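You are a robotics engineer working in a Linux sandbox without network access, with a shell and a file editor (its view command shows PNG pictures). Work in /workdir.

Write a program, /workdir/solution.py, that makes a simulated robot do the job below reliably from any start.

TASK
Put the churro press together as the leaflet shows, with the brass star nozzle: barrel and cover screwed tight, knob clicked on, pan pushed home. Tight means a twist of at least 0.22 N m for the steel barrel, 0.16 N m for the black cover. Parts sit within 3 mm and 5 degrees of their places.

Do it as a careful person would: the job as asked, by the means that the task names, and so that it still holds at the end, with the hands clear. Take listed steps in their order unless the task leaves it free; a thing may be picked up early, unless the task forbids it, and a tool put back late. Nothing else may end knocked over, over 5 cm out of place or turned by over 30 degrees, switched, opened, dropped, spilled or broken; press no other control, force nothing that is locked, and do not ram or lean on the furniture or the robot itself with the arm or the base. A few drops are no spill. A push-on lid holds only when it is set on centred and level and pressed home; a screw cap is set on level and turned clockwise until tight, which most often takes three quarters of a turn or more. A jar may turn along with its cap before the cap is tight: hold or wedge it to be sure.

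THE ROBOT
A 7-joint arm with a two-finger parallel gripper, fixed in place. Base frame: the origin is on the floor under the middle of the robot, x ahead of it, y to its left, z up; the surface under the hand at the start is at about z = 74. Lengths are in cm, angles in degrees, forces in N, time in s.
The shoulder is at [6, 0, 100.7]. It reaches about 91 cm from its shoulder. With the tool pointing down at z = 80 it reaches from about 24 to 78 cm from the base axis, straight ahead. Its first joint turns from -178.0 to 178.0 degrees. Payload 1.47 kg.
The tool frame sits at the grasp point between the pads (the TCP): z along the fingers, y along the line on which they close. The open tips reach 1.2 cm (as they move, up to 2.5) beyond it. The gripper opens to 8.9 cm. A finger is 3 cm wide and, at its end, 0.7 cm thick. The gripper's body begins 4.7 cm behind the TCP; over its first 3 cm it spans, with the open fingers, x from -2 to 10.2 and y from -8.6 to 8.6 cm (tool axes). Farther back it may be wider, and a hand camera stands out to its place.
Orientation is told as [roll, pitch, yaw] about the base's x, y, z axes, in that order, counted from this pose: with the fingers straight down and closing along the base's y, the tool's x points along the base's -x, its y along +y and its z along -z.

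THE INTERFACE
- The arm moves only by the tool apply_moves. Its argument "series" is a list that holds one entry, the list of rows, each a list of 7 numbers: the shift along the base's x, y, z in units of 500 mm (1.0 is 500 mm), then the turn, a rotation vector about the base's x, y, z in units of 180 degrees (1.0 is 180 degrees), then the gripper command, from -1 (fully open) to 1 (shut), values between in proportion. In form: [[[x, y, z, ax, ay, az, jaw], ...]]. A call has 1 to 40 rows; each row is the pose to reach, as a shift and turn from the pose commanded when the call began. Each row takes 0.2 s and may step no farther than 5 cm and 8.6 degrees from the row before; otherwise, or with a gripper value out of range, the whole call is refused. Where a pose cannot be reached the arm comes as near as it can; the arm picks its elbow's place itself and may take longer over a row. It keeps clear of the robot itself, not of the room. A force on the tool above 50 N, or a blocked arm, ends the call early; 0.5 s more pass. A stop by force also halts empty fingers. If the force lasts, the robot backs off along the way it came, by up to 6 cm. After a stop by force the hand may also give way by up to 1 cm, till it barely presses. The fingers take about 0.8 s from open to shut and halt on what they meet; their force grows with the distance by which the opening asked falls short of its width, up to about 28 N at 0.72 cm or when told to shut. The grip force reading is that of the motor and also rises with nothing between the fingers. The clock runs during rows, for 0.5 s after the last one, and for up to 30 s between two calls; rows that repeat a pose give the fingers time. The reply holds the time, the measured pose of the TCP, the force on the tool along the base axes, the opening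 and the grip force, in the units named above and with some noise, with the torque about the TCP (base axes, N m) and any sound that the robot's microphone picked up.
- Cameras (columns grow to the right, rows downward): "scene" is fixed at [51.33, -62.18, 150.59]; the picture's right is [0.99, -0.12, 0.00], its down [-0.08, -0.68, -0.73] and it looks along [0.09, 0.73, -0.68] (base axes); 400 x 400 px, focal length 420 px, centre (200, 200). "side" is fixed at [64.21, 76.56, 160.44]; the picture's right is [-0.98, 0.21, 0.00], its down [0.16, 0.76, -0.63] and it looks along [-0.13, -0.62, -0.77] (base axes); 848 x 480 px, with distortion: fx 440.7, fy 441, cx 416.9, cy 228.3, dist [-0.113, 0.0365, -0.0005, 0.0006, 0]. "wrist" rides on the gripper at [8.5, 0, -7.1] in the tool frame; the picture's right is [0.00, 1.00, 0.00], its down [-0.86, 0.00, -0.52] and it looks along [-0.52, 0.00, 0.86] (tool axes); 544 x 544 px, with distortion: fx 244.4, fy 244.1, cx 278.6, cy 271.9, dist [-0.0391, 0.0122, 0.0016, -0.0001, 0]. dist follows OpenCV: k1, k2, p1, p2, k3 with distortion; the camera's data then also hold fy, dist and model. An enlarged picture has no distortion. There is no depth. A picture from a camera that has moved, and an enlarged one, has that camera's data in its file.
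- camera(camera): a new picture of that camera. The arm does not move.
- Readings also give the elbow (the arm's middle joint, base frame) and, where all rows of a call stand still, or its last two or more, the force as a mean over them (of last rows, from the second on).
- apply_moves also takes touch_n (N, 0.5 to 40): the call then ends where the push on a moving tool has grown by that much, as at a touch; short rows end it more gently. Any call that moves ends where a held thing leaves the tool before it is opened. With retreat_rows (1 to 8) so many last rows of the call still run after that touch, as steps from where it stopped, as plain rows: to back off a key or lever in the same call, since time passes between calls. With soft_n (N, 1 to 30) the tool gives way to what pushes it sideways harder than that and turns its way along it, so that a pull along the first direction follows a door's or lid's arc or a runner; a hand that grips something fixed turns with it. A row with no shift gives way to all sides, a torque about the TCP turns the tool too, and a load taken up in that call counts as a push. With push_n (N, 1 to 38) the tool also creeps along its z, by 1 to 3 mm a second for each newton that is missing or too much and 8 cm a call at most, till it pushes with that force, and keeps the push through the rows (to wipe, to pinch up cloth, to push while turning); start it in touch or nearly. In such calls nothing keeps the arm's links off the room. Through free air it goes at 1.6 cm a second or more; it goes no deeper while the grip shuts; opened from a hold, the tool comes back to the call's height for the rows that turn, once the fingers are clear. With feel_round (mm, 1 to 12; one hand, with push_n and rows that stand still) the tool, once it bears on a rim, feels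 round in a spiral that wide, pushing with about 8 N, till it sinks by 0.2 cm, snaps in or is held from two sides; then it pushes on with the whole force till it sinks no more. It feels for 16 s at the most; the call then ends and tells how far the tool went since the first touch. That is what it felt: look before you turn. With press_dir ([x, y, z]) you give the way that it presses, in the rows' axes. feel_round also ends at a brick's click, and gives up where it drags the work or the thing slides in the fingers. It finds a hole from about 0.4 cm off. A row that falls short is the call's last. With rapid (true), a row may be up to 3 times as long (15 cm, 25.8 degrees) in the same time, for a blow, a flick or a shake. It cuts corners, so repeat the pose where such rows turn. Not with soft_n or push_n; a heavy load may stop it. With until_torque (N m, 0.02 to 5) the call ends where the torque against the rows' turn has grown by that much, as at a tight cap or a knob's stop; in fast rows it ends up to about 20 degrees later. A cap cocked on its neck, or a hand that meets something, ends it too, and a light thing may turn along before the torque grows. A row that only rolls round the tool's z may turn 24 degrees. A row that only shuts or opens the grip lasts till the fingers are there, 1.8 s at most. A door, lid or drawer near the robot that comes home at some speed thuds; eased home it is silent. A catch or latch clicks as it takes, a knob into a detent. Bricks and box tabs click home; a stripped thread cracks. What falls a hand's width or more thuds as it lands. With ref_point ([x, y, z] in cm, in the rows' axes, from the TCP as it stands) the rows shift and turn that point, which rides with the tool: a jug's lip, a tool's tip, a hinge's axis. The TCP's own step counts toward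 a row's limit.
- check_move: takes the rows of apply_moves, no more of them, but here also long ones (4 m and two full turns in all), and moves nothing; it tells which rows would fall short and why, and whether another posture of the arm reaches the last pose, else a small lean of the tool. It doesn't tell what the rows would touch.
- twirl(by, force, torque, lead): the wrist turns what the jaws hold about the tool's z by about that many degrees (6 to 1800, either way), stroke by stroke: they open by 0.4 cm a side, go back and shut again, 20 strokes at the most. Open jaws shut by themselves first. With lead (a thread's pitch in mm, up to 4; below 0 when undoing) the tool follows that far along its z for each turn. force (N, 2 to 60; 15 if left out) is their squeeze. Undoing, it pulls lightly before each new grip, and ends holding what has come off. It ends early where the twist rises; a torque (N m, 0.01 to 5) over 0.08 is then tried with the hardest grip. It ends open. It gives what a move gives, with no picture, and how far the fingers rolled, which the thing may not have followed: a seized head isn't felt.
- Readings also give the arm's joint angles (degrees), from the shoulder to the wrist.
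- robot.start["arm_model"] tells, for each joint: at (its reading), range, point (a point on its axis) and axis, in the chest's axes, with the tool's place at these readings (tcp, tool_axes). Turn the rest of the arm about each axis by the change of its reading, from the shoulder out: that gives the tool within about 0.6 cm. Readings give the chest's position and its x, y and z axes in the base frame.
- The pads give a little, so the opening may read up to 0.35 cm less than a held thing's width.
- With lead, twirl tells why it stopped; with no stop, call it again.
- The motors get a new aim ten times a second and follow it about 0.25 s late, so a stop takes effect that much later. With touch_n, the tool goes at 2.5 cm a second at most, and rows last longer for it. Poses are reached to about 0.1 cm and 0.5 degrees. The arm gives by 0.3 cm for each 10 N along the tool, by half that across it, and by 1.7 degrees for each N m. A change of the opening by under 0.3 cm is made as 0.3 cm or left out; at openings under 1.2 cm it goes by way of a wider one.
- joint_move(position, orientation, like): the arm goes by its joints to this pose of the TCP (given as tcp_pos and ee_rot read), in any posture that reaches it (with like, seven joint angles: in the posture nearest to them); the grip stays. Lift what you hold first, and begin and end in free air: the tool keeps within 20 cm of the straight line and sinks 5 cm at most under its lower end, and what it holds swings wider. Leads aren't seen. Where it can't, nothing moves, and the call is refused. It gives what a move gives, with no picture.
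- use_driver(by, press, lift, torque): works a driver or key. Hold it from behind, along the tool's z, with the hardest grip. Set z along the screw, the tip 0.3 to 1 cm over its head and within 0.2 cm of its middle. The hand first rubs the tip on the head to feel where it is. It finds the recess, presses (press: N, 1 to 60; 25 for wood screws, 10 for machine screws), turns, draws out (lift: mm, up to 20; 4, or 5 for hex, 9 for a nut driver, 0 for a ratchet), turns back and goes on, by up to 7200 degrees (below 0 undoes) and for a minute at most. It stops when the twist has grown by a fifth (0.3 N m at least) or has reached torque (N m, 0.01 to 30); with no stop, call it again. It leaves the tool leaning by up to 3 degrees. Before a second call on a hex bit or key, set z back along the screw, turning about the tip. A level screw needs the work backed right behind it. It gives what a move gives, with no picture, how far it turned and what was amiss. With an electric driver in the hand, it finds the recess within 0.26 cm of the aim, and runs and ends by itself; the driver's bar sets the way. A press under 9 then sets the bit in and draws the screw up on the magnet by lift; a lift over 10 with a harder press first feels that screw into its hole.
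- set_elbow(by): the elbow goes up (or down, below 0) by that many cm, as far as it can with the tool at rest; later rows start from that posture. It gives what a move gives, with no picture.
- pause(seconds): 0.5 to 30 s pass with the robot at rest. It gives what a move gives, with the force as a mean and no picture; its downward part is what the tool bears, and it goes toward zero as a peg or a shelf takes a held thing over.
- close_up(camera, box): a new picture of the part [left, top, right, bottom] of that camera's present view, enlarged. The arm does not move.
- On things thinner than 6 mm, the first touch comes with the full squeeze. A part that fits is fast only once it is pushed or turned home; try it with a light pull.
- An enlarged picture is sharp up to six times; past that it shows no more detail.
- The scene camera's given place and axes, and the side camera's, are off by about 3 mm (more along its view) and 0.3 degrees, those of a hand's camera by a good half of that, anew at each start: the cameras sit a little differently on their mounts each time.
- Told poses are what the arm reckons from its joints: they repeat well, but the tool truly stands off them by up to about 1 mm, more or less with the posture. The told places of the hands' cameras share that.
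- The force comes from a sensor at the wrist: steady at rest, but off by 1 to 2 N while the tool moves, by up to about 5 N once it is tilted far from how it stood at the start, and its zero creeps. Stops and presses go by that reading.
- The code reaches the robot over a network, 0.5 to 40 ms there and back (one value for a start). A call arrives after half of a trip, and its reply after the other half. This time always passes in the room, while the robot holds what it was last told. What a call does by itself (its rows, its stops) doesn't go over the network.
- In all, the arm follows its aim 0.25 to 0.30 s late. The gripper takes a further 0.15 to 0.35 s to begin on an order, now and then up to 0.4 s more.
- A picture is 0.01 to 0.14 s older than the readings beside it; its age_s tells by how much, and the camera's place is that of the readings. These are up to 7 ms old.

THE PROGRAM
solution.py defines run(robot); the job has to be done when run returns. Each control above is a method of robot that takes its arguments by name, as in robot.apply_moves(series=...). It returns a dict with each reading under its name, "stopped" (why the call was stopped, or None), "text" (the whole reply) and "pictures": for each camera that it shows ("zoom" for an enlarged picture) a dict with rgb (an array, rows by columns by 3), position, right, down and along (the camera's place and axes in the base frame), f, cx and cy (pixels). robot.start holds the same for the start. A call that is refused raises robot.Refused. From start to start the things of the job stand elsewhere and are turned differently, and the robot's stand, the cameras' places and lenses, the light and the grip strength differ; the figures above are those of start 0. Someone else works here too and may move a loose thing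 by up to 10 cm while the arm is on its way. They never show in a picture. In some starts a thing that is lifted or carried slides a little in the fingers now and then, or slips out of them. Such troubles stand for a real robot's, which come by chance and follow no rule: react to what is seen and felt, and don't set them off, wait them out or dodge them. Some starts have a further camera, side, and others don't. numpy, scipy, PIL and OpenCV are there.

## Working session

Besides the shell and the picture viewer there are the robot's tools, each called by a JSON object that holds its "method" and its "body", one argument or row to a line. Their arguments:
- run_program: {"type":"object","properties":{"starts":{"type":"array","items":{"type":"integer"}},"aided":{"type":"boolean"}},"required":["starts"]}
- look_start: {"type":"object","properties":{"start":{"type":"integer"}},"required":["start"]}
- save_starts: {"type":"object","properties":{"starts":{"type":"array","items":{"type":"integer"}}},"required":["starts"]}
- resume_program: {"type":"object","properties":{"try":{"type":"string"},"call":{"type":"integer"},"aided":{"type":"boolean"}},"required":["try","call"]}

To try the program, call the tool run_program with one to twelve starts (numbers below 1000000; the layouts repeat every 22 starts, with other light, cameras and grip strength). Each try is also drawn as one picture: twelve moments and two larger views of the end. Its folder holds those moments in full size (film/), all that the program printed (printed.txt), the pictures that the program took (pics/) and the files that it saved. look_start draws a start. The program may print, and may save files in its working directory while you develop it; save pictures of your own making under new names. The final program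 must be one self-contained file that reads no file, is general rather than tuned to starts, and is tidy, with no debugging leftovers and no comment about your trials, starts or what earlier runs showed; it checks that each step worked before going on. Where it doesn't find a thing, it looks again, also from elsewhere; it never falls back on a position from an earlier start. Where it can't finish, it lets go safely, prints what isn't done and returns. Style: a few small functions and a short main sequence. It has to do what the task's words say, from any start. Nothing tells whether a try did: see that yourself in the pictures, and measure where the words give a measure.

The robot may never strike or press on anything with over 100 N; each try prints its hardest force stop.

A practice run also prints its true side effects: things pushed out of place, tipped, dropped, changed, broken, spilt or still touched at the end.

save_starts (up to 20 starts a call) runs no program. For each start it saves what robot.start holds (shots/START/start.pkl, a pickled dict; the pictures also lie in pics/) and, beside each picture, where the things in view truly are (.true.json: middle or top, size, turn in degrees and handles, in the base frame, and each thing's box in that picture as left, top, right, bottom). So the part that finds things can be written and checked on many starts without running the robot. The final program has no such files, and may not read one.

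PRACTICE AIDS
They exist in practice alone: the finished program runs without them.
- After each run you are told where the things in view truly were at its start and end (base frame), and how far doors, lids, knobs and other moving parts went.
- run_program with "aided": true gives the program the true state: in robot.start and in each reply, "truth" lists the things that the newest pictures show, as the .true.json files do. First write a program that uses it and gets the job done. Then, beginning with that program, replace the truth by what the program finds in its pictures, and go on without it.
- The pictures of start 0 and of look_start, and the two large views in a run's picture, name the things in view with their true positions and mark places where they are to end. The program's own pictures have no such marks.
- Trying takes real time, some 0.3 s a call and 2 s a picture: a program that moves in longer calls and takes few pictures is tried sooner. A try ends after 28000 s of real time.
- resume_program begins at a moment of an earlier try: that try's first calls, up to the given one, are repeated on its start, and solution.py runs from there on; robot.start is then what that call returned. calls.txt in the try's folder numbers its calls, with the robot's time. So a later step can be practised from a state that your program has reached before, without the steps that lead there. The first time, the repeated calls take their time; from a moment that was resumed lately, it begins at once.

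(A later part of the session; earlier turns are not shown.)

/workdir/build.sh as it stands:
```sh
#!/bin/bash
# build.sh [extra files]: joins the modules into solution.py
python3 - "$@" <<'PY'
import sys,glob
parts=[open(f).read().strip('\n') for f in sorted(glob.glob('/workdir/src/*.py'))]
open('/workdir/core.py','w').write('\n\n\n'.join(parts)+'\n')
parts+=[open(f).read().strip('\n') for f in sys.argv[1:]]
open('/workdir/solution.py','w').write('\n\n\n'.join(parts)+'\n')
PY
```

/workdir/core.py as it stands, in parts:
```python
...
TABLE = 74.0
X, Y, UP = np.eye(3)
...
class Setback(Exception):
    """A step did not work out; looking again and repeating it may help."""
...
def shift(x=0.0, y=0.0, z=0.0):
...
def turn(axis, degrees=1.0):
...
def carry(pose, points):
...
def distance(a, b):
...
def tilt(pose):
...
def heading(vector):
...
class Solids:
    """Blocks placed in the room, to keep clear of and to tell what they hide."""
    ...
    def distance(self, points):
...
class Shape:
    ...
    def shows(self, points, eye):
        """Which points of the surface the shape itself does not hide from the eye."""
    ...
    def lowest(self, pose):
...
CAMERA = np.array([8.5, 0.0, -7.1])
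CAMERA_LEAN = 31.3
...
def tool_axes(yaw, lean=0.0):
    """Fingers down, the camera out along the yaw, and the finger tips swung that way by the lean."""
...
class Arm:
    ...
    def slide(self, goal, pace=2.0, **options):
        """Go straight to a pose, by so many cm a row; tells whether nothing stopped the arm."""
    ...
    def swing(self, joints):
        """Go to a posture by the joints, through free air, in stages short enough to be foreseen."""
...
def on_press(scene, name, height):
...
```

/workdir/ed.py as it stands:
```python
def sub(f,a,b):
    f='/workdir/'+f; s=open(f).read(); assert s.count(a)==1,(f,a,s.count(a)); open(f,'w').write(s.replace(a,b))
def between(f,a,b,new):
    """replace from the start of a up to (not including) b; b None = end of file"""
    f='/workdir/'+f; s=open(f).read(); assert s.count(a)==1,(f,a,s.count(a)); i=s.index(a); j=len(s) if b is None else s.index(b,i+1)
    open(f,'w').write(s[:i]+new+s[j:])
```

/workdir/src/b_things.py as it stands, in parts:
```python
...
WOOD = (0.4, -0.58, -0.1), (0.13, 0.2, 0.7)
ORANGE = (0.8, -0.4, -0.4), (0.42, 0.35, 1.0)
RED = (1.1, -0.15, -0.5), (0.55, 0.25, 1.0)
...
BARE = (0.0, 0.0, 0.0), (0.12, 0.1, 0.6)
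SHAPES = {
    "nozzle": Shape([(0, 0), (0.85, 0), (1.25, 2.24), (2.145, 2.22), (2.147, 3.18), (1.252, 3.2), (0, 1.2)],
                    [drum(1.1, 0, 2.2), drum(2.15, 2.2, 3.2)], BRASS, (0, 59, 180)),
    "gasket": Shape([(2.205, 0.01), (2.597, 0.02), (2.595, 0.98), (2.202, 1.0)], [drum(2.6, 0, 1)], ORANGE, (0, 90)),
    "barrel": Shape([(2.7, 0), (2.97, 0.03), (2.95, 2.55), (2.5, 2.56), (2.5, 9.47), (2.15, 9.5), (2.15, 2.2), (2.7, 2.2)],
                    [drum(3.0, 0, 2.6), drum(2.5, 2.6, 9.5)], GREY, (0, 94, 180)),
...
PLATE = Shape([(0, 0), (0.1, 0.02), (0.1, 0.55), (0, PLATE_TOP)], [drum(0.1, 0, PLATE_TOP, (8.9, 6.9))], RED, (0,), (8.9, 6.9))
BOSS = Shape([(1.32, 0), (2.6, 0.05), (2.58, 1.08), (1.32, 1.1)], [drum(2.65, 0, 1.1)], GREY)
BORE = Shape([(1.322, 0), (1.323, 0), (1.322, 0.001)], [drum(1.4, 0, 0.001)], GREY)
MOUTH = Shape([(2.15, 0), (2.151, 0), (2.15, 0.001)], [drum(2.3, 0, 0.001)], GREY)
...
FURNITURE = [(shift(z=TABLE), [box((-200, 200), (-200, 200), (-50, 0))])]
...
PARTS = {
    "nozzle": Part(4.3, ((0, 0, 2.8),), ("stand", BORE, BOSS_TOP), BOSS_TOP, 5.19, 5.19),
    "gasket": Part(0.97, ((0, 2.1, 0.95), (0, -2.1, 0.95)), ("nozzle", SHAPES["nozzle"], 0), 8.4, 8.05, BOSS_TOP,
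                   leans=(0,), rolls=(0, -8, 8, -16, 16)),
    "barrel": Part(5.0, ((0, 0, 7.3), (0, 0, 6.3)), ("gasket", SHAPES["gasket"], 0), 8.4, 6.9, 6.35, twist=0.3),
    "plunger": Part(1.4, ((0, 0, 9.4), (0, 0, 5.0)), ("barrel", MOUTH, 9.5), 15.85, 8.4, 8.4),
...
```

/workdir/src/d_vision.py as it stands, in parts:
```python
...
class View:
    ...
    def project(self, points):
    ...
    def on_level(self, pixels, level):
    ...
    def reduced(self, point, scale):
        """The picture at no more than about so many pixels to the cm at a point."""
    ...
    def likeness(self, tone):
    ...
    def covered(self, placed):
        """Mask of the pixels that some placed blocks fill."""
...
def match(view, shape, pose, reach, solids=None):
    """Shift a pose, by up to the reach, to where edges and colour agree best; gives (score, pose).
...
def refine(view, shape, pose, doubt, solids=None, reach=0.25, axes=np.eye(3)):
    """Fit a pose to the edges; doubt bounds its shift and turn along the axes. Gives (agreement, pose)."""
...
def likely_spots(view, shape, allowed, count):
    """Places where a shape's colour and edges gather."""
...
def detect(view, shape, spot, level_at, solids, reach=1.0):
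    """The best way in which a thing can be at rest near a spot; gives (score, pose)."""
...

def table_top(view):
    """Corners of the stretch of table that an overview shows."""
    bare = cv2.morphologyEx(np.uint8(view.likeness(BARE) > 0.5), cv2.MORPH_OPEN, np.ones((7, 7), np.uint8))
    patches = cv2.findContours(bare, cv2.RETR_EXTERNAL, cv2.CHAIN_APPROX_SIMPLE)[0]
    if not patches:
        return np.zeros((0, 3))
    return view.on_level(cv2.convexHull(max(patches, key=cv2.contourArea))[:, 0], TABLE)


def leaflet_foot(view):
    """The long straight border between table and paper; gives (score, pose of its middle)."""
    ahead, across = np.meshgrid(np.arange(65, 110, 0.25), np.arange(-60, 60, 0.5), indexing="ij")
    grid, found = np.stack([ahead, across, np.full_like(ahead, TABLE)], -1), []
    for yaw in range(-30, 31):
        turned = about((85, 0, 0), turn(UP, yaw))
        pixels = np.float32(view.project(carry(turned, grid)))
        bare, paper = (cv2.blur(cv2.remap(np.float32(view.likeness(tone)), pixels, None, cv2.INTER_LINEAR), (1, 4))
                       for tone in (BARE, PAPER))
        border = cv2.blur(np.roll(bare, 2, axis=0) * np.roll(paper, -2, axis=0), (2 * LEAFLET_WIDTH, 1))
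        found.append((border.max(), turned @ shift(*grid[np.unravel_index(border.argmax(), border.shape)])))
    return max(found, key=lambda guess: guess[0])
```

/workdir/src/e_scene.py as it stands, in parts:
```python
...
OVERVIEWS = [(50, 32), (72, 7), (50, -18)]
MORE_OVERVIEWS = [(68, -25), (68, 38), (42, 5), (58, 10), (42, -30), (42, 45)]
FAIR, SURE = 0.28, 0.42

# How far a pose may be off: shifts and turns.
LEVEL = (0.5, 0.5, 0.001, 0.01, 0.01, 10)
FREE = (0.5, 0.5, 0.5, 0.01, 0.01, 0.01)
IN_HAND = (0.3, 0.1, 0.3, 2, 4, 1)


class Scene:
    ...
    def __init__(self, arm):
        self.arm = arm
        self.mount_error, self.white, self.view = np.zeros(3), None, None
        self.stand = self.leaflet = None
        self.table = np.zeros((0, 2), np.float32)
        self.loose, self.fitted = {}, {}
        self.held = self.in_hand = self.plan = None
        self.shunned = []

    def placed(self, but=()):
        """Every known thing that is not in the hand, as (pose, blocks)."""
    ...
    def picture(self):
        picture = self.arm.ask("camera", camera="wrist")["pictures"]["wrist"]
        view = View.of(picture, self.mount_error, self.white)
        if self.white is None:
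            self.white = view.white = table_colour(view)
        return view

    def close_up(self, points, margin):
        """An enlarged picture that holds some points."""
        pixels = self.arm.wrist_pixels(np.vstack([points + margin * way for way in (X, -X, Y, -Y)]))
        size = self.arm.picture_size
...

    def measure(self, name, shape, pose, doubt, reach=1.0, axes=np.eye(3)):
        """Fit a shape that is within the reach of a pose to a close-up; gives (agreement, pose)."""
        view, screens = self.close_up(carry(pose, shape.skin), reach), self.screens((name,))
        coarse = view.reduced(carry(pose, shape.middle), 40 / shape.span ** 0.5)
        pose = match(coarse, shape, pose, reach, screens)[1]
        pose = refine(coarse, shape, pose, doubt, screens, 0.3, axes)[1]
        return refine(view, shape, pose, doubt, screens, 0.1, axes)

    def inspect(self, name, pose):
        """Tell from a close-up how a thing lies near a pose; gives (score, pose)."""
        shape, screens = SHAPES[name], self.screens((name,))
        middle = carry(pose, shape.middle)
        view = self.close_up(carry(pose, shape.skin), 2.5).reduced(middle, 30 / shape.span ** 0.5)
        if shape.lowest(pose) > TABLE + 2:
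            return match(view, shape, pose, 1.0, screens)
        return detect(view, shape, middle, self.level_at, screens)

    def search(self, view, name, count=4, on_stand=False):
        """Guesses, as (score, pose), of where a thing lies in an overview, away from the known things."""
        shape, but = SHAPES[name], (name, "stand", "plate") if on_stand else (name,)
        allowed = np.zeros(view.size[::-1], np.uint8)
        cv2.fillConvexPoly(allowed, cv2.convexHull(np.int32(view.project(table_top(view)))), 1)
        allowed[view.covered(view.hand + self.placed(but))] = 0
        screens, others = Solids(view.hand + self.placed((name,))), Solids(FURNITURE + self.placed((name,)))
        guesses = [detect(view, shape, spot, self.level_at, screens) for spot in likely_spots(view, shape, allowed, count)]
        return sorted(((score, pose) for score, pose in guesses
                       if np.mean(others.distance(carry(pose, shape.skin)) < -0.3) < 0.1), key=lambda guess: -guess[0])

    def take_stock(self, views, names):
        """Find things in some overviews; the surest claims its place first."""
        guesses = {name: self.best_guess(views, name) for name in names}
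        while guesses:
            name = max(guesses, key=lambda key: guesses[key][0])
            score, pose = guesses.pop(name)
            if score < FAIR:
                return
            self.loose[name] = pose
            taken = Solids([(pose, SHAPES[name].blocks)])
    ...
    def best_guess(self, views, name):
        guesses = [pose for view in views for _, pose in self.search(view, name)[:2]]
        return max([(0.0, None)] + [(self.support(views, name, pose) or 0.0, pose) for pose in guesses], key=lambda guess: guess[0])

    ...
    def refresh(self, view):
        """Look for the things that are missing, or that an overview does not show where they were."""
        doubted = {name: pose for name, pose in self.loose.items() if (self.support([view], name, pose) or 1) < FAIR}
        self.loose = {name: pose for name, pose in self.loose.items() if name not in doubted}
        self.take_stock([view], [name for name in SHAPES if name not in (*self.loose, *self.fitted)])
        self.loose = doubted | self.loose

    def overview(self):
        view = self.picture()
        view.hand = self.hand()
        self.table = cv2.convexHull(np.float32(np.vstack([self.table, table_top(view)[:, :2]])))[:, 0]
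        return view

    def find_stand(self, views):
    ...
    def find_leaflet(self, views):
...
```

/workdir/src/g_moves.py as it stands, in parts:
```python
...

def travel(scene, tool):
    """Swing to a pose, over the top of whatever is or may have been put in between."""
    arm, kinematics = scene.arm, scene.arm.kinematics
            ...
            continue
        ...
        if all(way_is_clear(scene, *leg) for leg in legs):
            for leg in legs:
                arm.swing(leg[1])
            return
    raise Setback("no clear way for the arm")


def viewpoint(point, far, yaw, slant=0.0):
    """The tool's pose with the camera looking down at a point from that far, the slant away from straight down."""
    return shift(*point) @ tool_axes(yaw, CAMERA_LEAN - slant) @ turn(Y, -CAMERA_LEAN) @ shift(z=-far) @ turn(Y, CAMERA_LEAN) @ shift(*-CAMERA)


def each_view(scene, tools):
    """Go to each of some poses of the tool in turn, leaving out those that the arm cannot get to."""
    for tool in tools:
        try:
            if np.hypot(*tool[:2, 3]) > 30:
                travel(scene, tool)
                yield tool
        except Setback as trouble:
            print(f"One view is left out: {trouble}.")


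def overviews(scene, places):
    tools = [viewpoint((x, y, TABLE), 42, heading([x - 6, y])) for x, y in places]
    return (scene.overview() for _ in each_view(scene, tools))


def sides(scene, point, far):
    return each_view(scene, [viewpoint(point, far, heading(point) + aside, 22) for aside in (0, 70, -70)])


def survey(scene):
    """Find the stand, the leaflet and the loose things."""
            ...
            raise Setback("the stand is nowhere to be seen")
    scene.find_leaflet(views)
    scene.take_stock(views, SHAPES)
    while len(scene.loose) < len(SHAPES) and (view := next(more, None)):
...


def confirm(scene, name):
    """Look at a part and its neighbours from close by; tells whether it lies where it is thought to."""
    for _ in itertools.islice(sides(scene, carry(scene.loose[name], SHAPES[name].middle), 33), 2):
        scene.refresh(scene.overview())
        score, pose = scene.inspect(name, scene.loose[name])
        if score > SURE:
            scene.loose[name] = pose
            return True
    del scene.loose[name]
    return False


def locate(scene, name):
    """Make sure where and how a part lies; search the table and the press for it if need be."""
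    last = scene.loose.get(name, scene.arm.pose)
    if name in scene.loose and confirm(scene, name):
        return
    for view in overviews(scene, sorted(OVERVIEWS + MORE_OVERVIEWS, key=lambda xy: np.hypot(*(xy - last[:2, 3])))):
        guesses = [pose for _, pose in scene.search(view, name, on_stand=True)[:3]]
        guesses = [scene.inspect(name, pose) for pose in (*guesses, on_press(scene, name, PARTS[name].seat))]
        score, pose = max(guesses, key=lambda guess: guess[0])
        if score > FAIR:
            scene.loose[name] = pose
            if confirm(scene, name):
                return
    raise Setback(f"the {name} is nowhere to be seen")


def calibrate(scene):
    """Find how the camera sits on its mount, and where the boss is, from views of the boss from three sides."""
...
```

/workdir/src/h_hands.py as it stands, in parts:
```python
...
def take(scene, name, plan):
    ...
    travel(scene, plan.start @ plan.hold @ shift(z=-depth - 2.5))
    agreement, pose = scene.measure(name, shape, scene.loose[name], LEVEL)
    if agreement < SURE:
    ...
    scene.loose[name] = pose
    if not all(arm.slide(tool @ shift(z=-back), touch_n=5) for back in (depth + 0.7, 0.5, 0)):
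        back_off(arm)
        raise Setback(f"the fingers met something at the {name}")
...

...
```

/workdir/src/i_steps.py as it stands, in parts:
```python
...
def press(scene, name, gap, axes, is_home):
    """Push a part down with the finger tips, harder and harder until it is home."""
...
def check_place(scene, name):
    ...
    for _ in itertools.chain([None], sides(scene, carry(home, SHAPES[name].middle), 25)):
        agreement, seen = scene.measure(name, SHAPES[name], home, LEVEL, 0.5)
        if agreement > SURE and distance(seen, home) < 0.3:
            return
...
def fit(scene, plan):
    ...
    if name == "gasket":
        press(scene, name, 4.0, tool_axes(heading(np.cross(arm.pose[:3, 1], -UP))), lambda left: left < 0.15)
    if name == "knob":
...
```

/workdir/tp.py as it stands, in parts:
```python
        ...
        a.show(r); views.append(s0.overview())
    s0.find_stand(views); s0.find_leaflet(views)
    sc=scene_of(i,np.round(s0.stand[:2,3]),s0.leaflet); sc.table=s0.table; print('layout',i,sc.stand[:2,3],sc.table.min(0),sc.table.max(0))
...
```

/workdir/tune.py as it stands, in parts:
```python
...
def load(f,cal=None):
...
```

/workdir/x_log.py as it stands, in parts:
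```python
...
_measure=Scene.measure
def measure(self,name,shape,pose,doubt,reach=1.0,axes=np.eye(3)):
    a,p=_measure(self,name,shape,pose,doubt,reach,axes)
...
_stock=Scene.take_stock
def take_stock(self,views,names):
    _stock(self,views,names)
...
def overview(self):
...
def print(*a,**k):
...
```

```bash
cd /workdir && python3 - <<'E'
from ed import *
sub('src/b_things.py','[(1.322, 0), (1.323, 0), (1.322, 0.001)]','[(1.327, 0), (1.328, 0), (1.327, 0.001)]')
sub('src/e_scene.py','LEVEL = (0.5, 0.5, 0.001, 0.01, 0.01, 10)\n','LEVEL = (0.5, 0.5, 0.001, 0.01, 0.01, 10)\nRESTING = (0.5, 0.5, 0.1, 0.01, 0.01, 10)\nASKEW = (0.5, 0.5, 0.3, 8, 8, 10)\n')
between('src/e_scene.py','    def measure','    def take_stock','''    def measure(self, name, shape, pose, doubt, reach=1.0, axes=np.eye(3)):
        """Fit a shape that is within the reach of a pose to a close-up; gives (agreement, pose)."""
        view, screens = self.close_up(carry(pose, shape.skin), reach), self.screens((name,))
        coarse = view.reduced(carry(pose, shape.middle), 40 / shape.span ** 0.5)
        pose = match(coarse, shape, pose, reach, screens)[1]
        pose = refine(coarse, shape, pose, doubt, screens, 0.3, axes)[1]
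        return refine(view, shape, pose, doubt, screens, 0.1, axes)

    def inspect(self, name, pose):
        """Tell from a close-up how a thing lies near a pose; gives (agreement, pose)."""
        shape, screens = SHAPES[name], self.screens((name,))
        view = self.close_up(carry(pose, shape.skin), 2.5)
        coarse = view.reduced(carry(pose, shape.middle), 30 / shape.span ** 0.5)
        if shape.lowest(pose) > TABLE + 3:
            pose = match(coarse, shape, pose, 1.0, screens)[1]
        else:
            pose = detect(coarse, shape, carry(pose, shape.middle), self.level_at, screens)[1]
        fits = [refine(view, shape, pose, RESTING, screens, 0.2),
                refine(view, shape, refine(coarse, shape, pose, ASKEW, screens, 0.6)[1], ASKEW, screens, 0.2)]
        agreement, pose = fits[int(fits[1][0] > fits[0][0] + 0.15)]
        return agreement * (self.has_room(name, pose) and match(coarse, shape, pose, 0.2, screens)[0] > FAIR), pose

    def has_room(self, name, pose):
        """Whether a thing could lie in a pose without being in or on top of another."""
        points = carry(pose, SHAPES[name].skin)
        points[:, 2] = TABLE + 0.9
        return np.mean(Solids(FURNITURE + self.placed((name,))).distance(points) < -0.05) < 0.3

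    def search(self, view, name, on_stand=False):
        """Guesses, as (score, pose), of where a thing lies in an overview, away from the known things."""
        shape, but = SHAPES[name], (name, "stand", "plate") if on_stand else (name,)
        allowed = table_mask(view) & ~view.covered(view.hand + self.placed(but))
        screens = Solids(view.hand + self.placed((name,)))
        guesses = [detect(view, shape, spot, self.level_at, screens) for spot in likely_spots(view, shape, allowed, 4)]
        return sorted((guess for guess in guesses if self.has_room(name, guess[1])), key=lambda guess: -guess[0])[:2]

''')
sub('src/e_scene.py','self.search(view, name)[:2]]','self.search(view, name)]')
sub('src/e_scene.py','or 1) < FAIR}','or 1) < FAINT}')
sub('src/e_scene.py','FAIR, SURE = 0.28, 0.42','FAINT, FAIR = 0.18, 0.28  # scores of a match\nSURE = 0.45  # agreement of a fit')
sub('src/e_scene.py','''            allowed = np.zeros(view.size[::-1], np.uint8)
            cv2.fillConvexPoly(allowed, cv2.convexHull(np.int32(view.project(table_top(view)))), 1)
            for spot in likely_spots(view, PLATE, allowed, 2):''','''            for spot in likely_spots(view, PLATE, table_mask(view), 2):''')
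between('src/d_vision.py','def table_top','def leaflet_foot','''def table_corners(view):
    """The pixels at the corners of the stretch of table that an overview shows."""
    bare = cv2.morphologyEx(np.uint8(view.likeness(BARE) > 0.5), cv2.MORPH_OPEN, np.ones((7, 7), np.uint8))
    patches = cv2.findContours(bare, cv2.RETR_EXTERNAL, cv2.CHAIN_APPROX_SIMPLE)[0]
    return cv2.convexHull(max(patches, key=cv2.contourArea))[:, 0] if patches else np.int32([view.centre])


def table_mask(view):
    return cv2.fillConvexPoly(np.zeros(view.size[::-1], np.uint8), table_corners(view), 1) > 0


''')
sub('src/e_scene.py','''        self.table = cv2.convexHull(np.float32(np.vstack([self.table, table_top(view)[:, :2]])))[:, 0]
        return view''','''        return view

    def find_table(self, views):
        corners = np.vstack([view.on_level(table_corners(view), TABLE)[:, :2] for view in views])
        self.table = cv2.convexHull(np.float32(corners))''')
sub('src/e_scene.py','''        self.stand = self.leaflet = None
        self.table = np.zeros((0, 2), np.float32)
''','''        self.table = self.stand = self.leaflet = None
''')
sub('src/g_moves.py','    scene.find_leaflet(views)\n','    scene.find_table(views)\n    scene.find_leaflet(views)\n')
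between('src/g_moves.py','def viewpoint','def survey','''def viewpoint(point, far, yaw, slant=0.0):
    """The tool's pose with the camera that far from a point, looking down at it and back by the slant."""
    axes = tool_axes(yaw, CAMERA_LEAN - slant)
    return shift(*point + far * carry(axes @ turn(Y, -CAMERA_LEAN), -UP)) @ axes @ shift(*-CAMERA)


def each_view(scene, tools):
    """Go to each of some poses of the tool in turn, leaving out those that the arm has no way to."""
    for tool in tools:
        if np.hypot(*tool[:2, 3]) > 30 and route(scene, tool) is not None:
            travel(scene, tool)
            yield tool


def overviews(scene, places):
    tools = [viewpoint(np.array([x, y, TABLE]), 42, heading([x - 6, y])) for x, y in places]
    return (scene.overview() for _ in each_view(scene, tools))


def sides(scene, point, far):
    ways = (0, 22), (0, -22), (60, 22), (-60, 22), (60, -22), (-60, -22), (0, -40)
    return each_view(scene, [viewpoint(point, far, heading(point) + aside, slant) for aside, slant in ways])


''')
sub('src/g_moves.py','''def travel(scene, tool):
    """Swing to a pose, over the top of whatever is or may have been put in between."""''','''def route(scene, tool):
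    """Postures that lead to a pose, over the top of whatever is or may have been put in between."""''')
sub('src/g_moves.py','''            for leg in legs:
                arm.swing(leg[1])
            return
    raise Setback("no clear way for the arm")
''','''            return [leg[1] for leg in legs]
    return None


def travel(scene, tool):
    if (postures := route(scene, tool)) is None:
        raise Setback("no clear way for the arm")
    for joints in postures:
        scene.arm.swing(joints)
''')
between('src/g_moves.py','def confirm','def calibrate','''def confirm(scene, name):
    """Look at a part and its neighbours from close by; tells whether it lies where it is thought to."""
    for _ in itertools.islice(sides(scene, carry(scene.loose[name], SHAPES[name].middle), 30), 3):
        scene.refresh(scene.overview())
        agreement, pose = scene.inspect(name, scene.loose[name])
        if agreement > SURE:
            scene.loose[name] = pose
            return True
    del scene.loose[name]
    return False


def locate(scene, name):
    """Make sure where and how a part lies; search the table and the press for it if need be."""
    last = scene.loose.get(name, scene.arm.pose)
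    if name in scene.loose and confirm(scene, name):
        return
    for view in overviews(scene, sorted(OVERVIEWS + MORE_OVERVIEWS, key=lambda xy: np.hypot(*(xy - last[:2, 3])))):
        guesses = [pose for on_stand in (False, True) for score, pose in scene.search(view, name, on_stand) if score > FAINT]
        guesses = [scene.inspect(name, pose) for pose in (*guesses, on_press(scene, name, PARTS[name].seat))]
        agreement, pose = max(guesses, key=lambda guess: guess[0])
        if agreement > SURE:
            scene.loose[name] = pose
            if confirm(scene, name):
                return
    raise Setback(f"the {name} is nowhere to be seen")


''')
sub('src/h_hands.py','scene.loose[name], LEVEL)','scene.loose[name], RESTING)')
sub('src/h_hands.py','''    if not all(arm.slide(tool @ shift(z=-back), touch_n=5) for back in (depth + 0.7, 0.5, 0)):
''','''    if not all(arm.slide(tool @ shift(z=-back), touch_n=5) for back in (depth + 0.7, 0.5, 0)) and distance(arm.pose, tool) > 0.3:
''')
sub('src/i_steps.py','press(scene, name, 4.0,','press(scene, name, 3.8,')
sub('src/i_steps.py','''SHAPES[name], home, LEVEL, 0.5)
        if agreement > SURE and distance(seen, home) < 0.3:''','''SHAPES[name], home, RESTING, 0.5)
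        if agreement > SURE and distance(seen, home) < 0.4:''')
sub('tp.py','s0.find_stand(views);','s0.find_stand(views); s0.find_table(views);')
E
./build.sh x_log.py; cat > ti.py <<'E'
from tune import *
import sys
for f in sys.argv[1:]:
    d=load(f); s=d['scene']; s.close_up=lambda *a:d['view']; n=d['name']
    t0=time.time(); a,p=s.inspect(n,d['guess']); print(f[5:],n,round(a,2),carry(p,SHAPES[n].middle).round(2),round(tilt(p)),round(time.time()-t0,1))
E
python3 ti.py runs/029_start1/i{022,025,075,089,090,095,120,122,123,127,129,133,220,229,233,241,265,271,274}.pkl
```

```text
029_start1/i022.pkl disc 0.95 [82.22 21.29 74.61] 0 0.3
029_start1/i025.pkl disc 0.0 [71.76 14.12 93.59] 0 0.1
029_start1/i075.pkl nozzle 0.89 [47.49 22.37 75.46] 0 0.2
029_start1/i089.pkl nozzle 0.76 [47.1  24.97 75.54] 59 0.3
029_start1/i090.pkl nozzle 0.0 [80.63 22.22 75.6 ] 0 0.2
029_start1/i095.pkl nozzle 0.79 [47.12 24.98 75.5 ] 59 0.3
029_start1/i120.pkl gasket 0.79 [75.14 14.67 77.45] 86 0.3
029_start1/i122.pkl gasket 0.74 [75.15 14.32 77.44] 86 0.3
029_start1/i123.pkl gasket 0.54 [71.42 14.7  82.56] 0 0.1
029_start1/i127.pkl gasket 0.5 [58.42 15.16 77.2 ] 90 0.3
029_start1/i129.pkl gasket 0.52 [71.08 14.95 82.55] 14 0.1
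029_start1/i133.pkl gasket 0.99 [81.53 12.48 74.38] 0 0.3
029_start1/i220.pkl barrel 0.73 [74.63 37.86 76.83] 94 0.4
029_start1/i229.pkl barrel 0.0 [52.16  5.87 78.75] 0 0.5
029_start1/i233.pkl barrel 0.67 [74.55 37.7  76.87] 94 0.4
029_start1/i241.pkl barrel 0.53 [53.01 10.71 76.79] 89 0.5
029_start1/i265.pkl barrel 0.0 [66.31 -3.31 77.15] 88 0.5
029_start1/i271.pkl barrel 0.0 [70.14 -1.89 78.76] 0 0.4
029_start1/i274.pkl barrel 0.0 [69.13 -1.52 76.38] 94 0.4
```

```bash
cd /workdir && python3 - <<'E'
from ed import *
sub('src/b_things.py','ORANGE = (0.8, -0.4, -0.4), (0.42, 0.35, 1.0)','ORANGE = (0.85, -0.56, -0.4), (0.45, 0.32, 1.1)')
sub('src/e_scene.py','return agreement * (self.has_room(name, pose) and match(coarse, shape, pose, 0.2, screens)[0] > FAIR), pose','return agreement * match(coarse, shape, pose, 0.2, screens)[0] * self.has_room(name, pose), pose')
sub('src/e_scene.py','near a pose; gives (agreement, pose)','near a pose; gives (score, pose)')
sub('src/g_moves.py','''        agreement, pose = scene.inspect(name, scene.loose[name])
        if agreement > SURE:''','''        score, pose = scene.inspect(name, scene.loose[name])
        if score > FAIR:''')
sub('src/g_moves.py','''        agreement, pose = max(guesses, key=lambda guess: guess[0])
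        if agreement > SURE:''','''        score, pose = max(guesses, key=lambda guess: guess[0])
        if score > FAINT:''')
sub('src/e_scene.py','''        points = carry(pose, SHAPES[name].skin)
        points[:, 2] = TABLE + 0.9
''','''        points = carry(pose, SHAPES[name].skin)
        points[:, 2] = max(SHAPES[name].lowest(pose), TABLE) + 0.9
''')
sub('src/e_scene.py','''return np.mean(Solids(FURNITURE + self.placed((name,))).distance(points) < -0.05) < 0.3''','''others = Solids(FURNITURE + self.placed((name,)))
        return points[0, 2] > TABLE + 4 or np.mean(others.distance(points) < -0.05) < 0.3''')
sub('src/e_scene.py','"""Whether a thing could lie in a pose without being in or on top of another."""','"""Whether a thing could lie in a pose: up on the press, or neither in nor on top of another thing."""')
sub('src/e_scene.py','max(SHAPES[name].lowest(pose), TABLE) + 0.9','SHAPES[name].lowest(pose) + 0.9')
E
./build.sh x_log.py; python3 ti.py runs/029_start1/i{022,025,075,089,090,095,120,122,123,127,129,133,220,229,233,241,265,271,274}.pkl
```

```text
029_start1/i022.pkl disc 0.75 [82.22 21.29 74.61] 0 0.3
029_start1/i025.pkl disc 0.01 [71.76 14.12 93.59] 0 0.1
029_start1/i075.pkl nozzle 0.65 [47.49 22.37 75.46] 0 0.2
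029_start1/i089.pkl nozzle 0.32 [47.1  24.97 75.54] 59 0.3
029_start1/i090.pkl nozzle 0.03 [80.63 22.22 75.6 ] 0 0.3
029_start1/i095.pkl nozzle 0.52 [47.12 24.98 75.5 ] 59 0.3
029_start1/i120.pkl gasket 0.36 [75.14 14.31 77.43] 86 0.3
029_start1/i122.pkl gasket 0.35 [75.15 14.31 77.45] 86 0.3
029_start1/i123.pkl gasket 0.16 [71.43 14.72 82.55] 0 0.1
029_start1/i127.pkl gasket 0.22 [58.51 15.39 76.98] 90 0.3
029_start1/i129.pkl gasket 0.16 [71.08 14.95 82.55] 14 0.1
029_start1/i133.pkl gasket 0.89 [81.53 12.48 74.38] 0 0.3
029_start1/i220.pkl barrel 0.37 [74.63 37.86 76.83] 94 0.4
029_start1/i229.pkl barrel 0.0 [52.16  5.87 78.75] 0 0.5
029_start1/i233.pkl barrel 0.41 [74.55 37.7  76.87] 94 0.5
029_start1/i241.pkl barrel 0.2 [53.01 10.71 76.79] 89 0.4
029_start1/i265.pkl barrel 0.0 [66.31 -3.31 77.15] 88 0.5
029_start1/i271.pkl barrel 0.0 [70.14 -1.89 78.76] 0 0.5
029_start1/i274.pkl barrel 0.0 [69.13 -1.52 76.38] 94 0.4
```

{"method": "run_program", "body": {
  "starts": [0,1]
}}

```text
start 0: the program ran to its end; ended at 642 s after 283 calls; force stops 0; side effects: none; picture: runs/030_start0/film.png
truly, at the start (base frame, cm): brass star nozzle middle [55.3, 50.2, 75.6], turned 137.0 degrees; orange gasket middle [76.7, 12.5, 74.5], turned 154.0 degrees; white plunger middle [59.1, -27.2, 80.5], turned -50.0 degrees; wooden palm disc middle [55.0, 19.8, 74.7], turned 4.0 degrees; steel drip pan middle [55.4, -7.2, 74.9], turned -111.0 degrees; steel barrel middle [70.1, 24.2, 76.8], turned -139.0 degrees; black cover middle [68.2, -5.4, 74.8], turned -55.0 degrees; red knob middle [48.1, 19.0, 75.1], turned -101.0 degrees; plain steel nozzle middle [58.0, 28.2, 76.0], turned -90.0 degrees; nozzle block middle [58.0, 32.0, 75.3], turned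 -90.0 degrees
truly, at the end (base frame, cm): brass star nozzle middle [65.9, 10.0, 80.8], turned 108.0 degrees; orange gasket middle [66.0, 10.0, 81.9], turned 121.0 degrees; white plunger middle [66.0, 10.0, 88.9], turned 1.0 degrees; wooden palm disc middle [66.0, 10.0, 93.6], turned -69.0 degrees; steel drip pan middle [64.0, 9.9, 75.5], turned 90.0 degrees; steel barrel middle [66.0, 10.0, 85.1], turned 118.0 degrees; black cover middle [66.0, 10.0, 89.6], turned -31.0 degrees; red knob middle [66.0, 10.0, 95.5], turned -95.0 degrees; plain steel nozzle middle [58.0, 28.2, 76.0], turned -90.0 degrees; nozzle block middle [58.0, 32.0, 75.3], turned -90.0 degrees
[283] The churro press is put together.

start 1: the program ran to its end; ended at 834 s after 447 calls; force stops 0; side effects: none; picture: runs/030_start1/film.png
truly, at the start (base frame, cm): brass star nozzle middle [47.3, 22.4, 75.6], turned -85.0 degrees; orange gasket middle [81.3, 12.5, 74.5], turned 65.0 degrees; white plunger middle [53.8, 6.1, 80.5], turned 155.0 degrees; wooden palm disc middle [82.0, 21.2, 74.7], turned -84.0 degrees; steel drip pan middle [68.6, -1.8, 74.9], turned 93.0 degrees; steel barrel middle [74.4, 37.8, 76.8], turned 72.0 degrees; black cover middle [45.1, -6.0, 74.8], turned -82.0 degrees; red knob middle [65.6, -25.8, 75.1], turned 30.0 degrees; plain steel nozzle middle [63.0, 33.2, 76.0], turned -90.0 degrees
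truly, at the end (base frame, cm): brass star nozzle middle [70.9, 15.0, 80.8], turned -97.0 degrees; orange gasket middle [71.0, 15.0, 81.9], turned 107.0 degrees; white plunger middle [71.0, 14.9, 88.9], turned 54.0 degrees; wooden palm disc middle [71.0, 15.0, 93.6], turned -120.0 degrees; steel drip pan middle [69.0, 15.0, 75.5], turned 90.0 degrees; steel barrel middle [71.0, 15.0, 85.1], turned 113.0 degrees; black cover middle [71.0, 15.0, 89.6], turned -40.0 degrees; red knob middle [71.0, 14.9, 95.5], turned 72.0 degrees; plain steel nozzle middle [63.0, 33.2, 76.0], turned -90.0 degrees; nozzle block middle [63.0, 37.0, 75.3], turned -90.0 degrees
[204] Setback: the plunger has slipped.
[252] Setback: the arm was stopped on its way: the held thing left the tool; the commanded pose is now the measured one.
[382] Setback: no clear way for the arm.
[404] Setback: no clear way for the arm.
[447] The churro press is put together.
```

```bash
cd /workdir; cat > lg.sh <<'E'
#!/bin/bash
# lg.sh run [from to]: compact log
awk -v a=${2:-0} -v b=${3:-99999} '{n=substr($1,2)+0} n>=a&&n<=b' runs/$1/log.txt | grep -v "apply {} .*[0-9] $\|apply {'touch_n': [56]}.*[0-9] $" | sed -e "s/ T \[[^]]*\]//; s/'press_dir': \[0, 0, -1\]//; s/; the commanded pose.*//; s/it sank and bears again, or is held from two sides/SANK/; s/the tool went since the first touch/went/; s/stopped in row [0-9]*: //; s/  */ /g; s/stopped: the twist at the wrist rose to the torque asked for/TIGHT/; s/turn \[-\?0\. -\?0\. *[-0-9.]* *\]//" | cut -c1-175
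E
chmod +x lg.sh; ./lg.sh 030_start1 195 447 | grep -v "STOCK\|== fit\|pause"
```

```text
[195] measure plunger 0.98 at [53.9 6.04 74.03] d [0.01 0. 0.06] 
[204] measure plunger held 0.48 at [66.94 13.74 91.54] d [-0.35 -0.01 0.18] turn [-0.58 -0. -0.02]
[204] !! Setback: the plunger has slipped.
[211] apply {'touch_n': 4} [41.85 13.94 87.49] F [-0.5 0.1 0.7] gap 0.8 28.2 TOUCH
[213] == move plunger cpu 37 t 422.7
[216] inspect plunger 0.79 mid [41.19 13.76 80.51] tilt 0 moved [-0.81 -0.24 -0.04] was 0
[216] PLAN plunger cost 1.9 final True from [41.19 13.76 73.96] tilt 0 pick[lean 10 cam 15] put[lean 10 cam -90] goal [71.09 14.95 82.4 ] tcp [ 0.18 -0. 10.41] open 3.0
[219] measure plunger 0.94 at [41.16 13.73 73.97] d [-0.04 -0.03 0.01] 
[229] measure plunger held 0.82 at [70.22 18.89 91.96] d [-0.13 -0.09 -0.09] turn [ 0.34 -0.81 -0.01]
[230] measure barrel 1.00 at [71.12 14.92 89.85] d [ 0.03 -0.02 0. ] turn [ 0. -0. -0.23]
[234] apply {'touch_n': 4} [71.09 14.72 92.73] F [0.5 0.2 0.1] gap 1.36 27.7 TOUCH
[234] set_on foot [0.07 0. 8.47]
[237] measure plunger 0.98 at [71.14 14.92 82.38] d [ 0.05 -0.03 -0.02] turn [ 0. -0. -0.01]
[237] == move cover cpu 39 t 458.4
[242] inspect cover 0.66 mid [45.26 -6. 74.84] tilt 0 moved [ 0.05 0.24 -0.01] was 0
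[242] PLAN cover cost 2.4 final True from [45.26 -6. 73.99] tilt 0 pick[lean 0 cam -0] put[lean 0 cam -15] goal [71.09 14.95 89.35] tcp [ 0. -0. 2.3] open 7.4
[245] measure cover 0.97 at [45.22 -6.03 73.97] d [-0.04 -0.03 -0.02] turn [ 0. -0. 0.01]
[252] joint {} [52.92 -2.68 91.76] F [ 0.5 1.3 -0.4] gap 3.76 2.0 heard: thud | stopped: the held thing left the tool
[252] !! Setback: the arm was stopped on its way: the held thing left the tool
[253] == move cover cpu 40 t 479.6
[257] inspect cover 0.52 mid [49.87 -3.64 74.93] tilt 0 moved [-0.06 0.03 0.08] was 0
[258] inspect cover 0.59 mid [49.87 -3.64 74.93] tilt 0 moved [-0.06 0.03 0.08] was 0
[259] inspect cover 0.55 mid [49.87 -3.64 74.93] tilt 0 moved [-0.06 0.03 0.08] was 0
[260] inspect cover 0.52 mid [49.87 -3.64 74.93] tilt 0 moved [-0.06 0.03 0.08] was 0
[261] inspect cover 0.04 mid [70.84 14.45 90.2 ] tilt 0 moved [-0.25 -0.5 0. ] was 0
[265] inspect cover 0.67 mid [49.84 -3.69 74.86] tilt 0 moved [-0.03 -0.05 -0.07] was 0
[265] PLAN cover cost 2.0 final True from [49.84 -3.69 74.01] tilt 0 pick[lean 0 cam -0] put[lean 0 cam 45] goal [71.09 14.95 89.35] tcp [ 0. -0. 2.3] open 7.4
[268] measure cover 0.97 at [49.78 -3.71 73.98] d [-0.06 -0.02 -0.03] turn [ 0. -0. 0.]
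[278] measure cover held 0.86 at [68.25 11.93 97.5 ] d [-0.15 0.09 -0.01] turn [-0.51 -0.53 -0. ]
[279] measure barrel 0.99 at [71.12 14.97 89.85] d [0.03 0.02 0. ] 
[283] apply {'touch_n': 4} [71.12 15.05 92.07] F [ 0. 0. -0.2] gap 5.8 27.8 TOUCH
[284] apply {'push_n': 6, , 'feel_round': 3} [71.08 15.04 91.67] F [0.2 0.2 0.8] gap 5.8 27.8 went: [-0.08, -0.04, -0.43] | SANK
[284] set_on foot [-0.03 -0.03 15.33]
[285] twirl {'by': 720, 'torque': 0.22, 'lead': 2.0} [70.92 14.9 91.38] F [-0.1 -0.1 0.4] gap 7.2 0.0 fingers rolled: 720.0 | strokes: 5
[286] twirl {'by': 720, 'torque': 0.22, 'lead': 2.0} [70.97 15.04 91.24] F [ 0. -0.4 0.2] gap 7.2 0.0 fingers rolled: 328.0 | strokes: 4 | TIGHT
[286] screw_down foot [-0.22 0.2 14.9 ]
[289] measure cover 0.94 at [71.11 14.94 88.77] d [ 0.01 -0. 0.02] turn [ 0. -0. -0.01]
[289] == move disc cpu 44 t 606.5
[293] inspect disc 0.65 mid [48.07 36.04 74.6 ] tilt 0 moved [ 0.07 0.04 -0.1 ] was 0
[293] PLAN disc cost 2.2 final True from [48.07 36.04 73.9 ] tilt 0 pick[lean 0 cam 30] put[lean 0 cam 15] goal [71.09 14.95 92.9 ] tcp [ 0. -0. 2.63] open 7.0
[297] measure disc 0.98 at [48.03 36. 73.94] d [-0.05 -0.04 0.04] turn [ 0. -0. -0.01]
[306] measure disc held 0.92 at [67.19 13.93 97.42] d [0.02 0.09 0.02] turn [-0. -0.37 0. ]
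[307] measure plunger 0.86 at [71.15 14.89 91.8 ] d [ 0.06 -0.05 0. ] 
[311] apply {'touch_n': 4} [71.18 15.01 97.96] F [-0.3 -0.3 0. ] gap 5.2 27.8 TOUCH
[312] apply {'push_n': 6, , 'feel_round': 3} [70.82 14.89 95.5 ] F [0.5 0.1 1.1] gap 5.2 27.2 went: [-0.32, -0.11, 0.01] | SANK
[312] set_on foot [-0.16 -0.11 18.87]
[315] measure disc 0.97 at [71.21 14.97 92.86] d [ 0.12 0.03 -0.04] turn [ 0. -0. 0.01]
[315] == move knob cpu 45 t 642.6
[320] inspect knob 0.79 mid [ 65.78 -25.85 75.02] tilt 0 moved [ 0.09 0.3 -0.08] was 0
[320] PLAN knob cost 2.3 final True from [ 65.78 -25.85 73.92] tilt 0 pick[lean 10 cam -15] put[lean 10 cam 15] goal [71.09 14.95 94.45] tcp [ 0.13 -0. 2.98] open 3.8
[323] measure knob 0.92 at [ 65.67 -25.8 73.74] d [-0.11 0.05 -0.17] 
[331] measure knob held 0.94 at [67.18 13.85 97.83] d [-0.04 0.07 -0.29] turn [0.08 0.32 0. ]
[332] measure plunger 0.67 at [71.38 15.07 91.8 ] d [0.29 0.13 0. ] turn [ 0. -0. -0.01]
[336] apply {'touch_n': 4} [71.52 15.27 98.15] F [ 0.1 -0.1 0.6] gap 2.16 28.4 TOUCH
[337] apply {'push_n': 6, , 'feel_round': 3} [71.28 15.28 97.18] F [-0.3 -0.4 1.5] gap 2.16 27.9 went: [-0.25, 0.08, -0.99] | SANK
[337] set_on foot [ 0.03 0.19 20.42]
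[342] apply {'touch_n': 3} [70.74 14.86 99.13] F [-0.1 -0.2 2.8] gap 0.0 21.9 
[343] apply {'push_n': 10, } [70.8 14.86 99.1 ] F [-0.2 -0.1 9.1] gap 0.0 21.9 
[344] apply {'push_n': 20, } [70.84 14.91 99.08] F [-2.2 -0.9 19.8] gap 0.0 22.2 
[345] apply {'push_n': 30, } [70.85 14.94 98.95] F [-8.9 -1.6 30.2] gap 0.0 21.8 heard: snap
[348] measure knob 0.97 at [71.06 14.88 94.18] d [-0.04 -0.07 -0.17] 
[348] == move pan cpu 46 t 694.7
[353] inspect pan 0.52 mid [68.75 -1.88 74.63] tilt 2 moved [ 0.14 0.36 -0.27] was 0
[353] PLAN pan cost 7.3 final False from [68.78 -1.89 73.73] tilt 2 pick[lean 2 cam 3] put[lean 0 cam -0] goal [62. -6. 74.] tcp [ 3.2 -0. 2.63] open 7.0
[357] measure pan 0.58 at [68.7 -1.89 73.8 ] d [-0.08 -0. 0.07] turn [ 0. 0. -0.11]
[364] measure pan held 0.56 at [62.03 -6.01 77.1 ] d [ 0.02 0.06 -0.06] turn [1.03 1.03 0.06]
[365] apply {'touch_n': 4} [65.29 -5.97 77.27] F [ 0. 0. -0.3] gap 5.4 27.2 
[366] apply {'touch_n': 3} [65.3 -5.96 76.63] F [-0.4 -0.1 1. ] gap 5.4 27.5 TOUCH
[368] == move pan cpu 49 t 719.3
[372] inspect pan 0.50 mid [62.08 -6.06 74.62] tilt 2 moved [ 0.08 -0.06 -0.28] was 0
[372] PLAN pan cost 6.7 final True from [62.09 -6.1 74.1 ] tilt 7 pick[lean 20 cam 0] put[lean 20 cam -180] goal [69.09 14.94 74.6 ] tcp [ 3.88 -0. 2.96] open 7.0
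[377] measure pan 0.60 at [62.02 -6.06 73.81] d [-0.08 0.02 0.08] turn [ 0. 0. -0.39]
[382] !! Setback: no clear way for the arm.
[386] apply {'touch_n': 4} [65.7 -6.37 78.16] F [ 0. -0.3 -0.5] gap 5.48 27.8 
[387] apply {'touch_n': 3} [65.8 -6.37 77.23] F [ 0.5 -0.1 0.2] gap 5.48 27.2 TOUCH
[389] == move pan cpu 52 t 750.0
[394] inspect pan 0.50 mid [61.92 -6.27 74.62] tilt 2 moved [-0.06 -0.17 -0.63] was 7
[394] PLAN pan cost 9.7 final True from [61.93 -6.31 74.1 ] tilt 7 pick[lean 20 cam 1] put[lean 20 cam -180] goal [69.09 14.94 74.6 ] tcp [ 3.88 -0. 2.96] open 7.0
[399] measure pan 0.61 at [61.77 -6.25 73.72] d [-0.17 0.05 -0. ] turn [ 0. -0. -0.47]
[404] !! Setback: no clear way for the arm.
[408] apply {'touch_n': 4} [65.72 -6.25 78.15] F [ 0.4 -0.2 -0.2] gap 5.48 27.5 
[409] apply {'touch_n': 3} [65.87 -6.26 77.14] F [ 0.5 -0.1 0.1] gap 5.48 27.4 TOUCH
[411] == move pan cpu 55 t 781.4
[416] inspect pan 0.36 mid [62.31 -6.23 74.79] tilt 0 moved [ 0.33 -0.13 -0.45] was 7
[416] PLAN pan cost 6.9 final True from [62.31 -6.23 73.89] tilt 0 pick[lean 50 cam 2] put[lean 50 cam 0] goal [69.09 14.94 74.6 ] tcp [-3.73 0. 2.85] open 7.0
[423] measure pan 0.58 at [62.24 -6.24 73.85] d [-0.07 -0.01 -0.04] 
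[432] POSTURE [ 17.86 0.02 -3.08 136.67 -117.25 12.46 127.26] [ -2.8 0.1 17.4 136.5 -117.5 12.2 127.4]
[434] measure pan held 0.82 at [58.79 14.83 77.53] d [-0.12 0.06 -0.06] turn [ 0.18 2.26 -0.02]
[436] apply {'touch_n': 12} [65.11 14.96 77.93] F [-0.3 0.2 0. ] gap 5.4 27.9 
[437] apply {'touch_n': 2} [65.18 14.99 77.66] F [-0.2 0.2 1.1] gap 5.4 27.8 TOUCH
[438] apply {'touch_n': 5} [65.6 15. 77.62] F [-0.3 0.4 -0.1] gap 5.4 27.8 TOUCH
[438] slide_in foot [-1.99 0.01 0.58]
[441] measure pan 0.51 at [69.1 14.96 74.59] d [ 0. 0.02 -0.01] turn [ 0. 0. -0.07]
[447] !! The churro press is put together.
```

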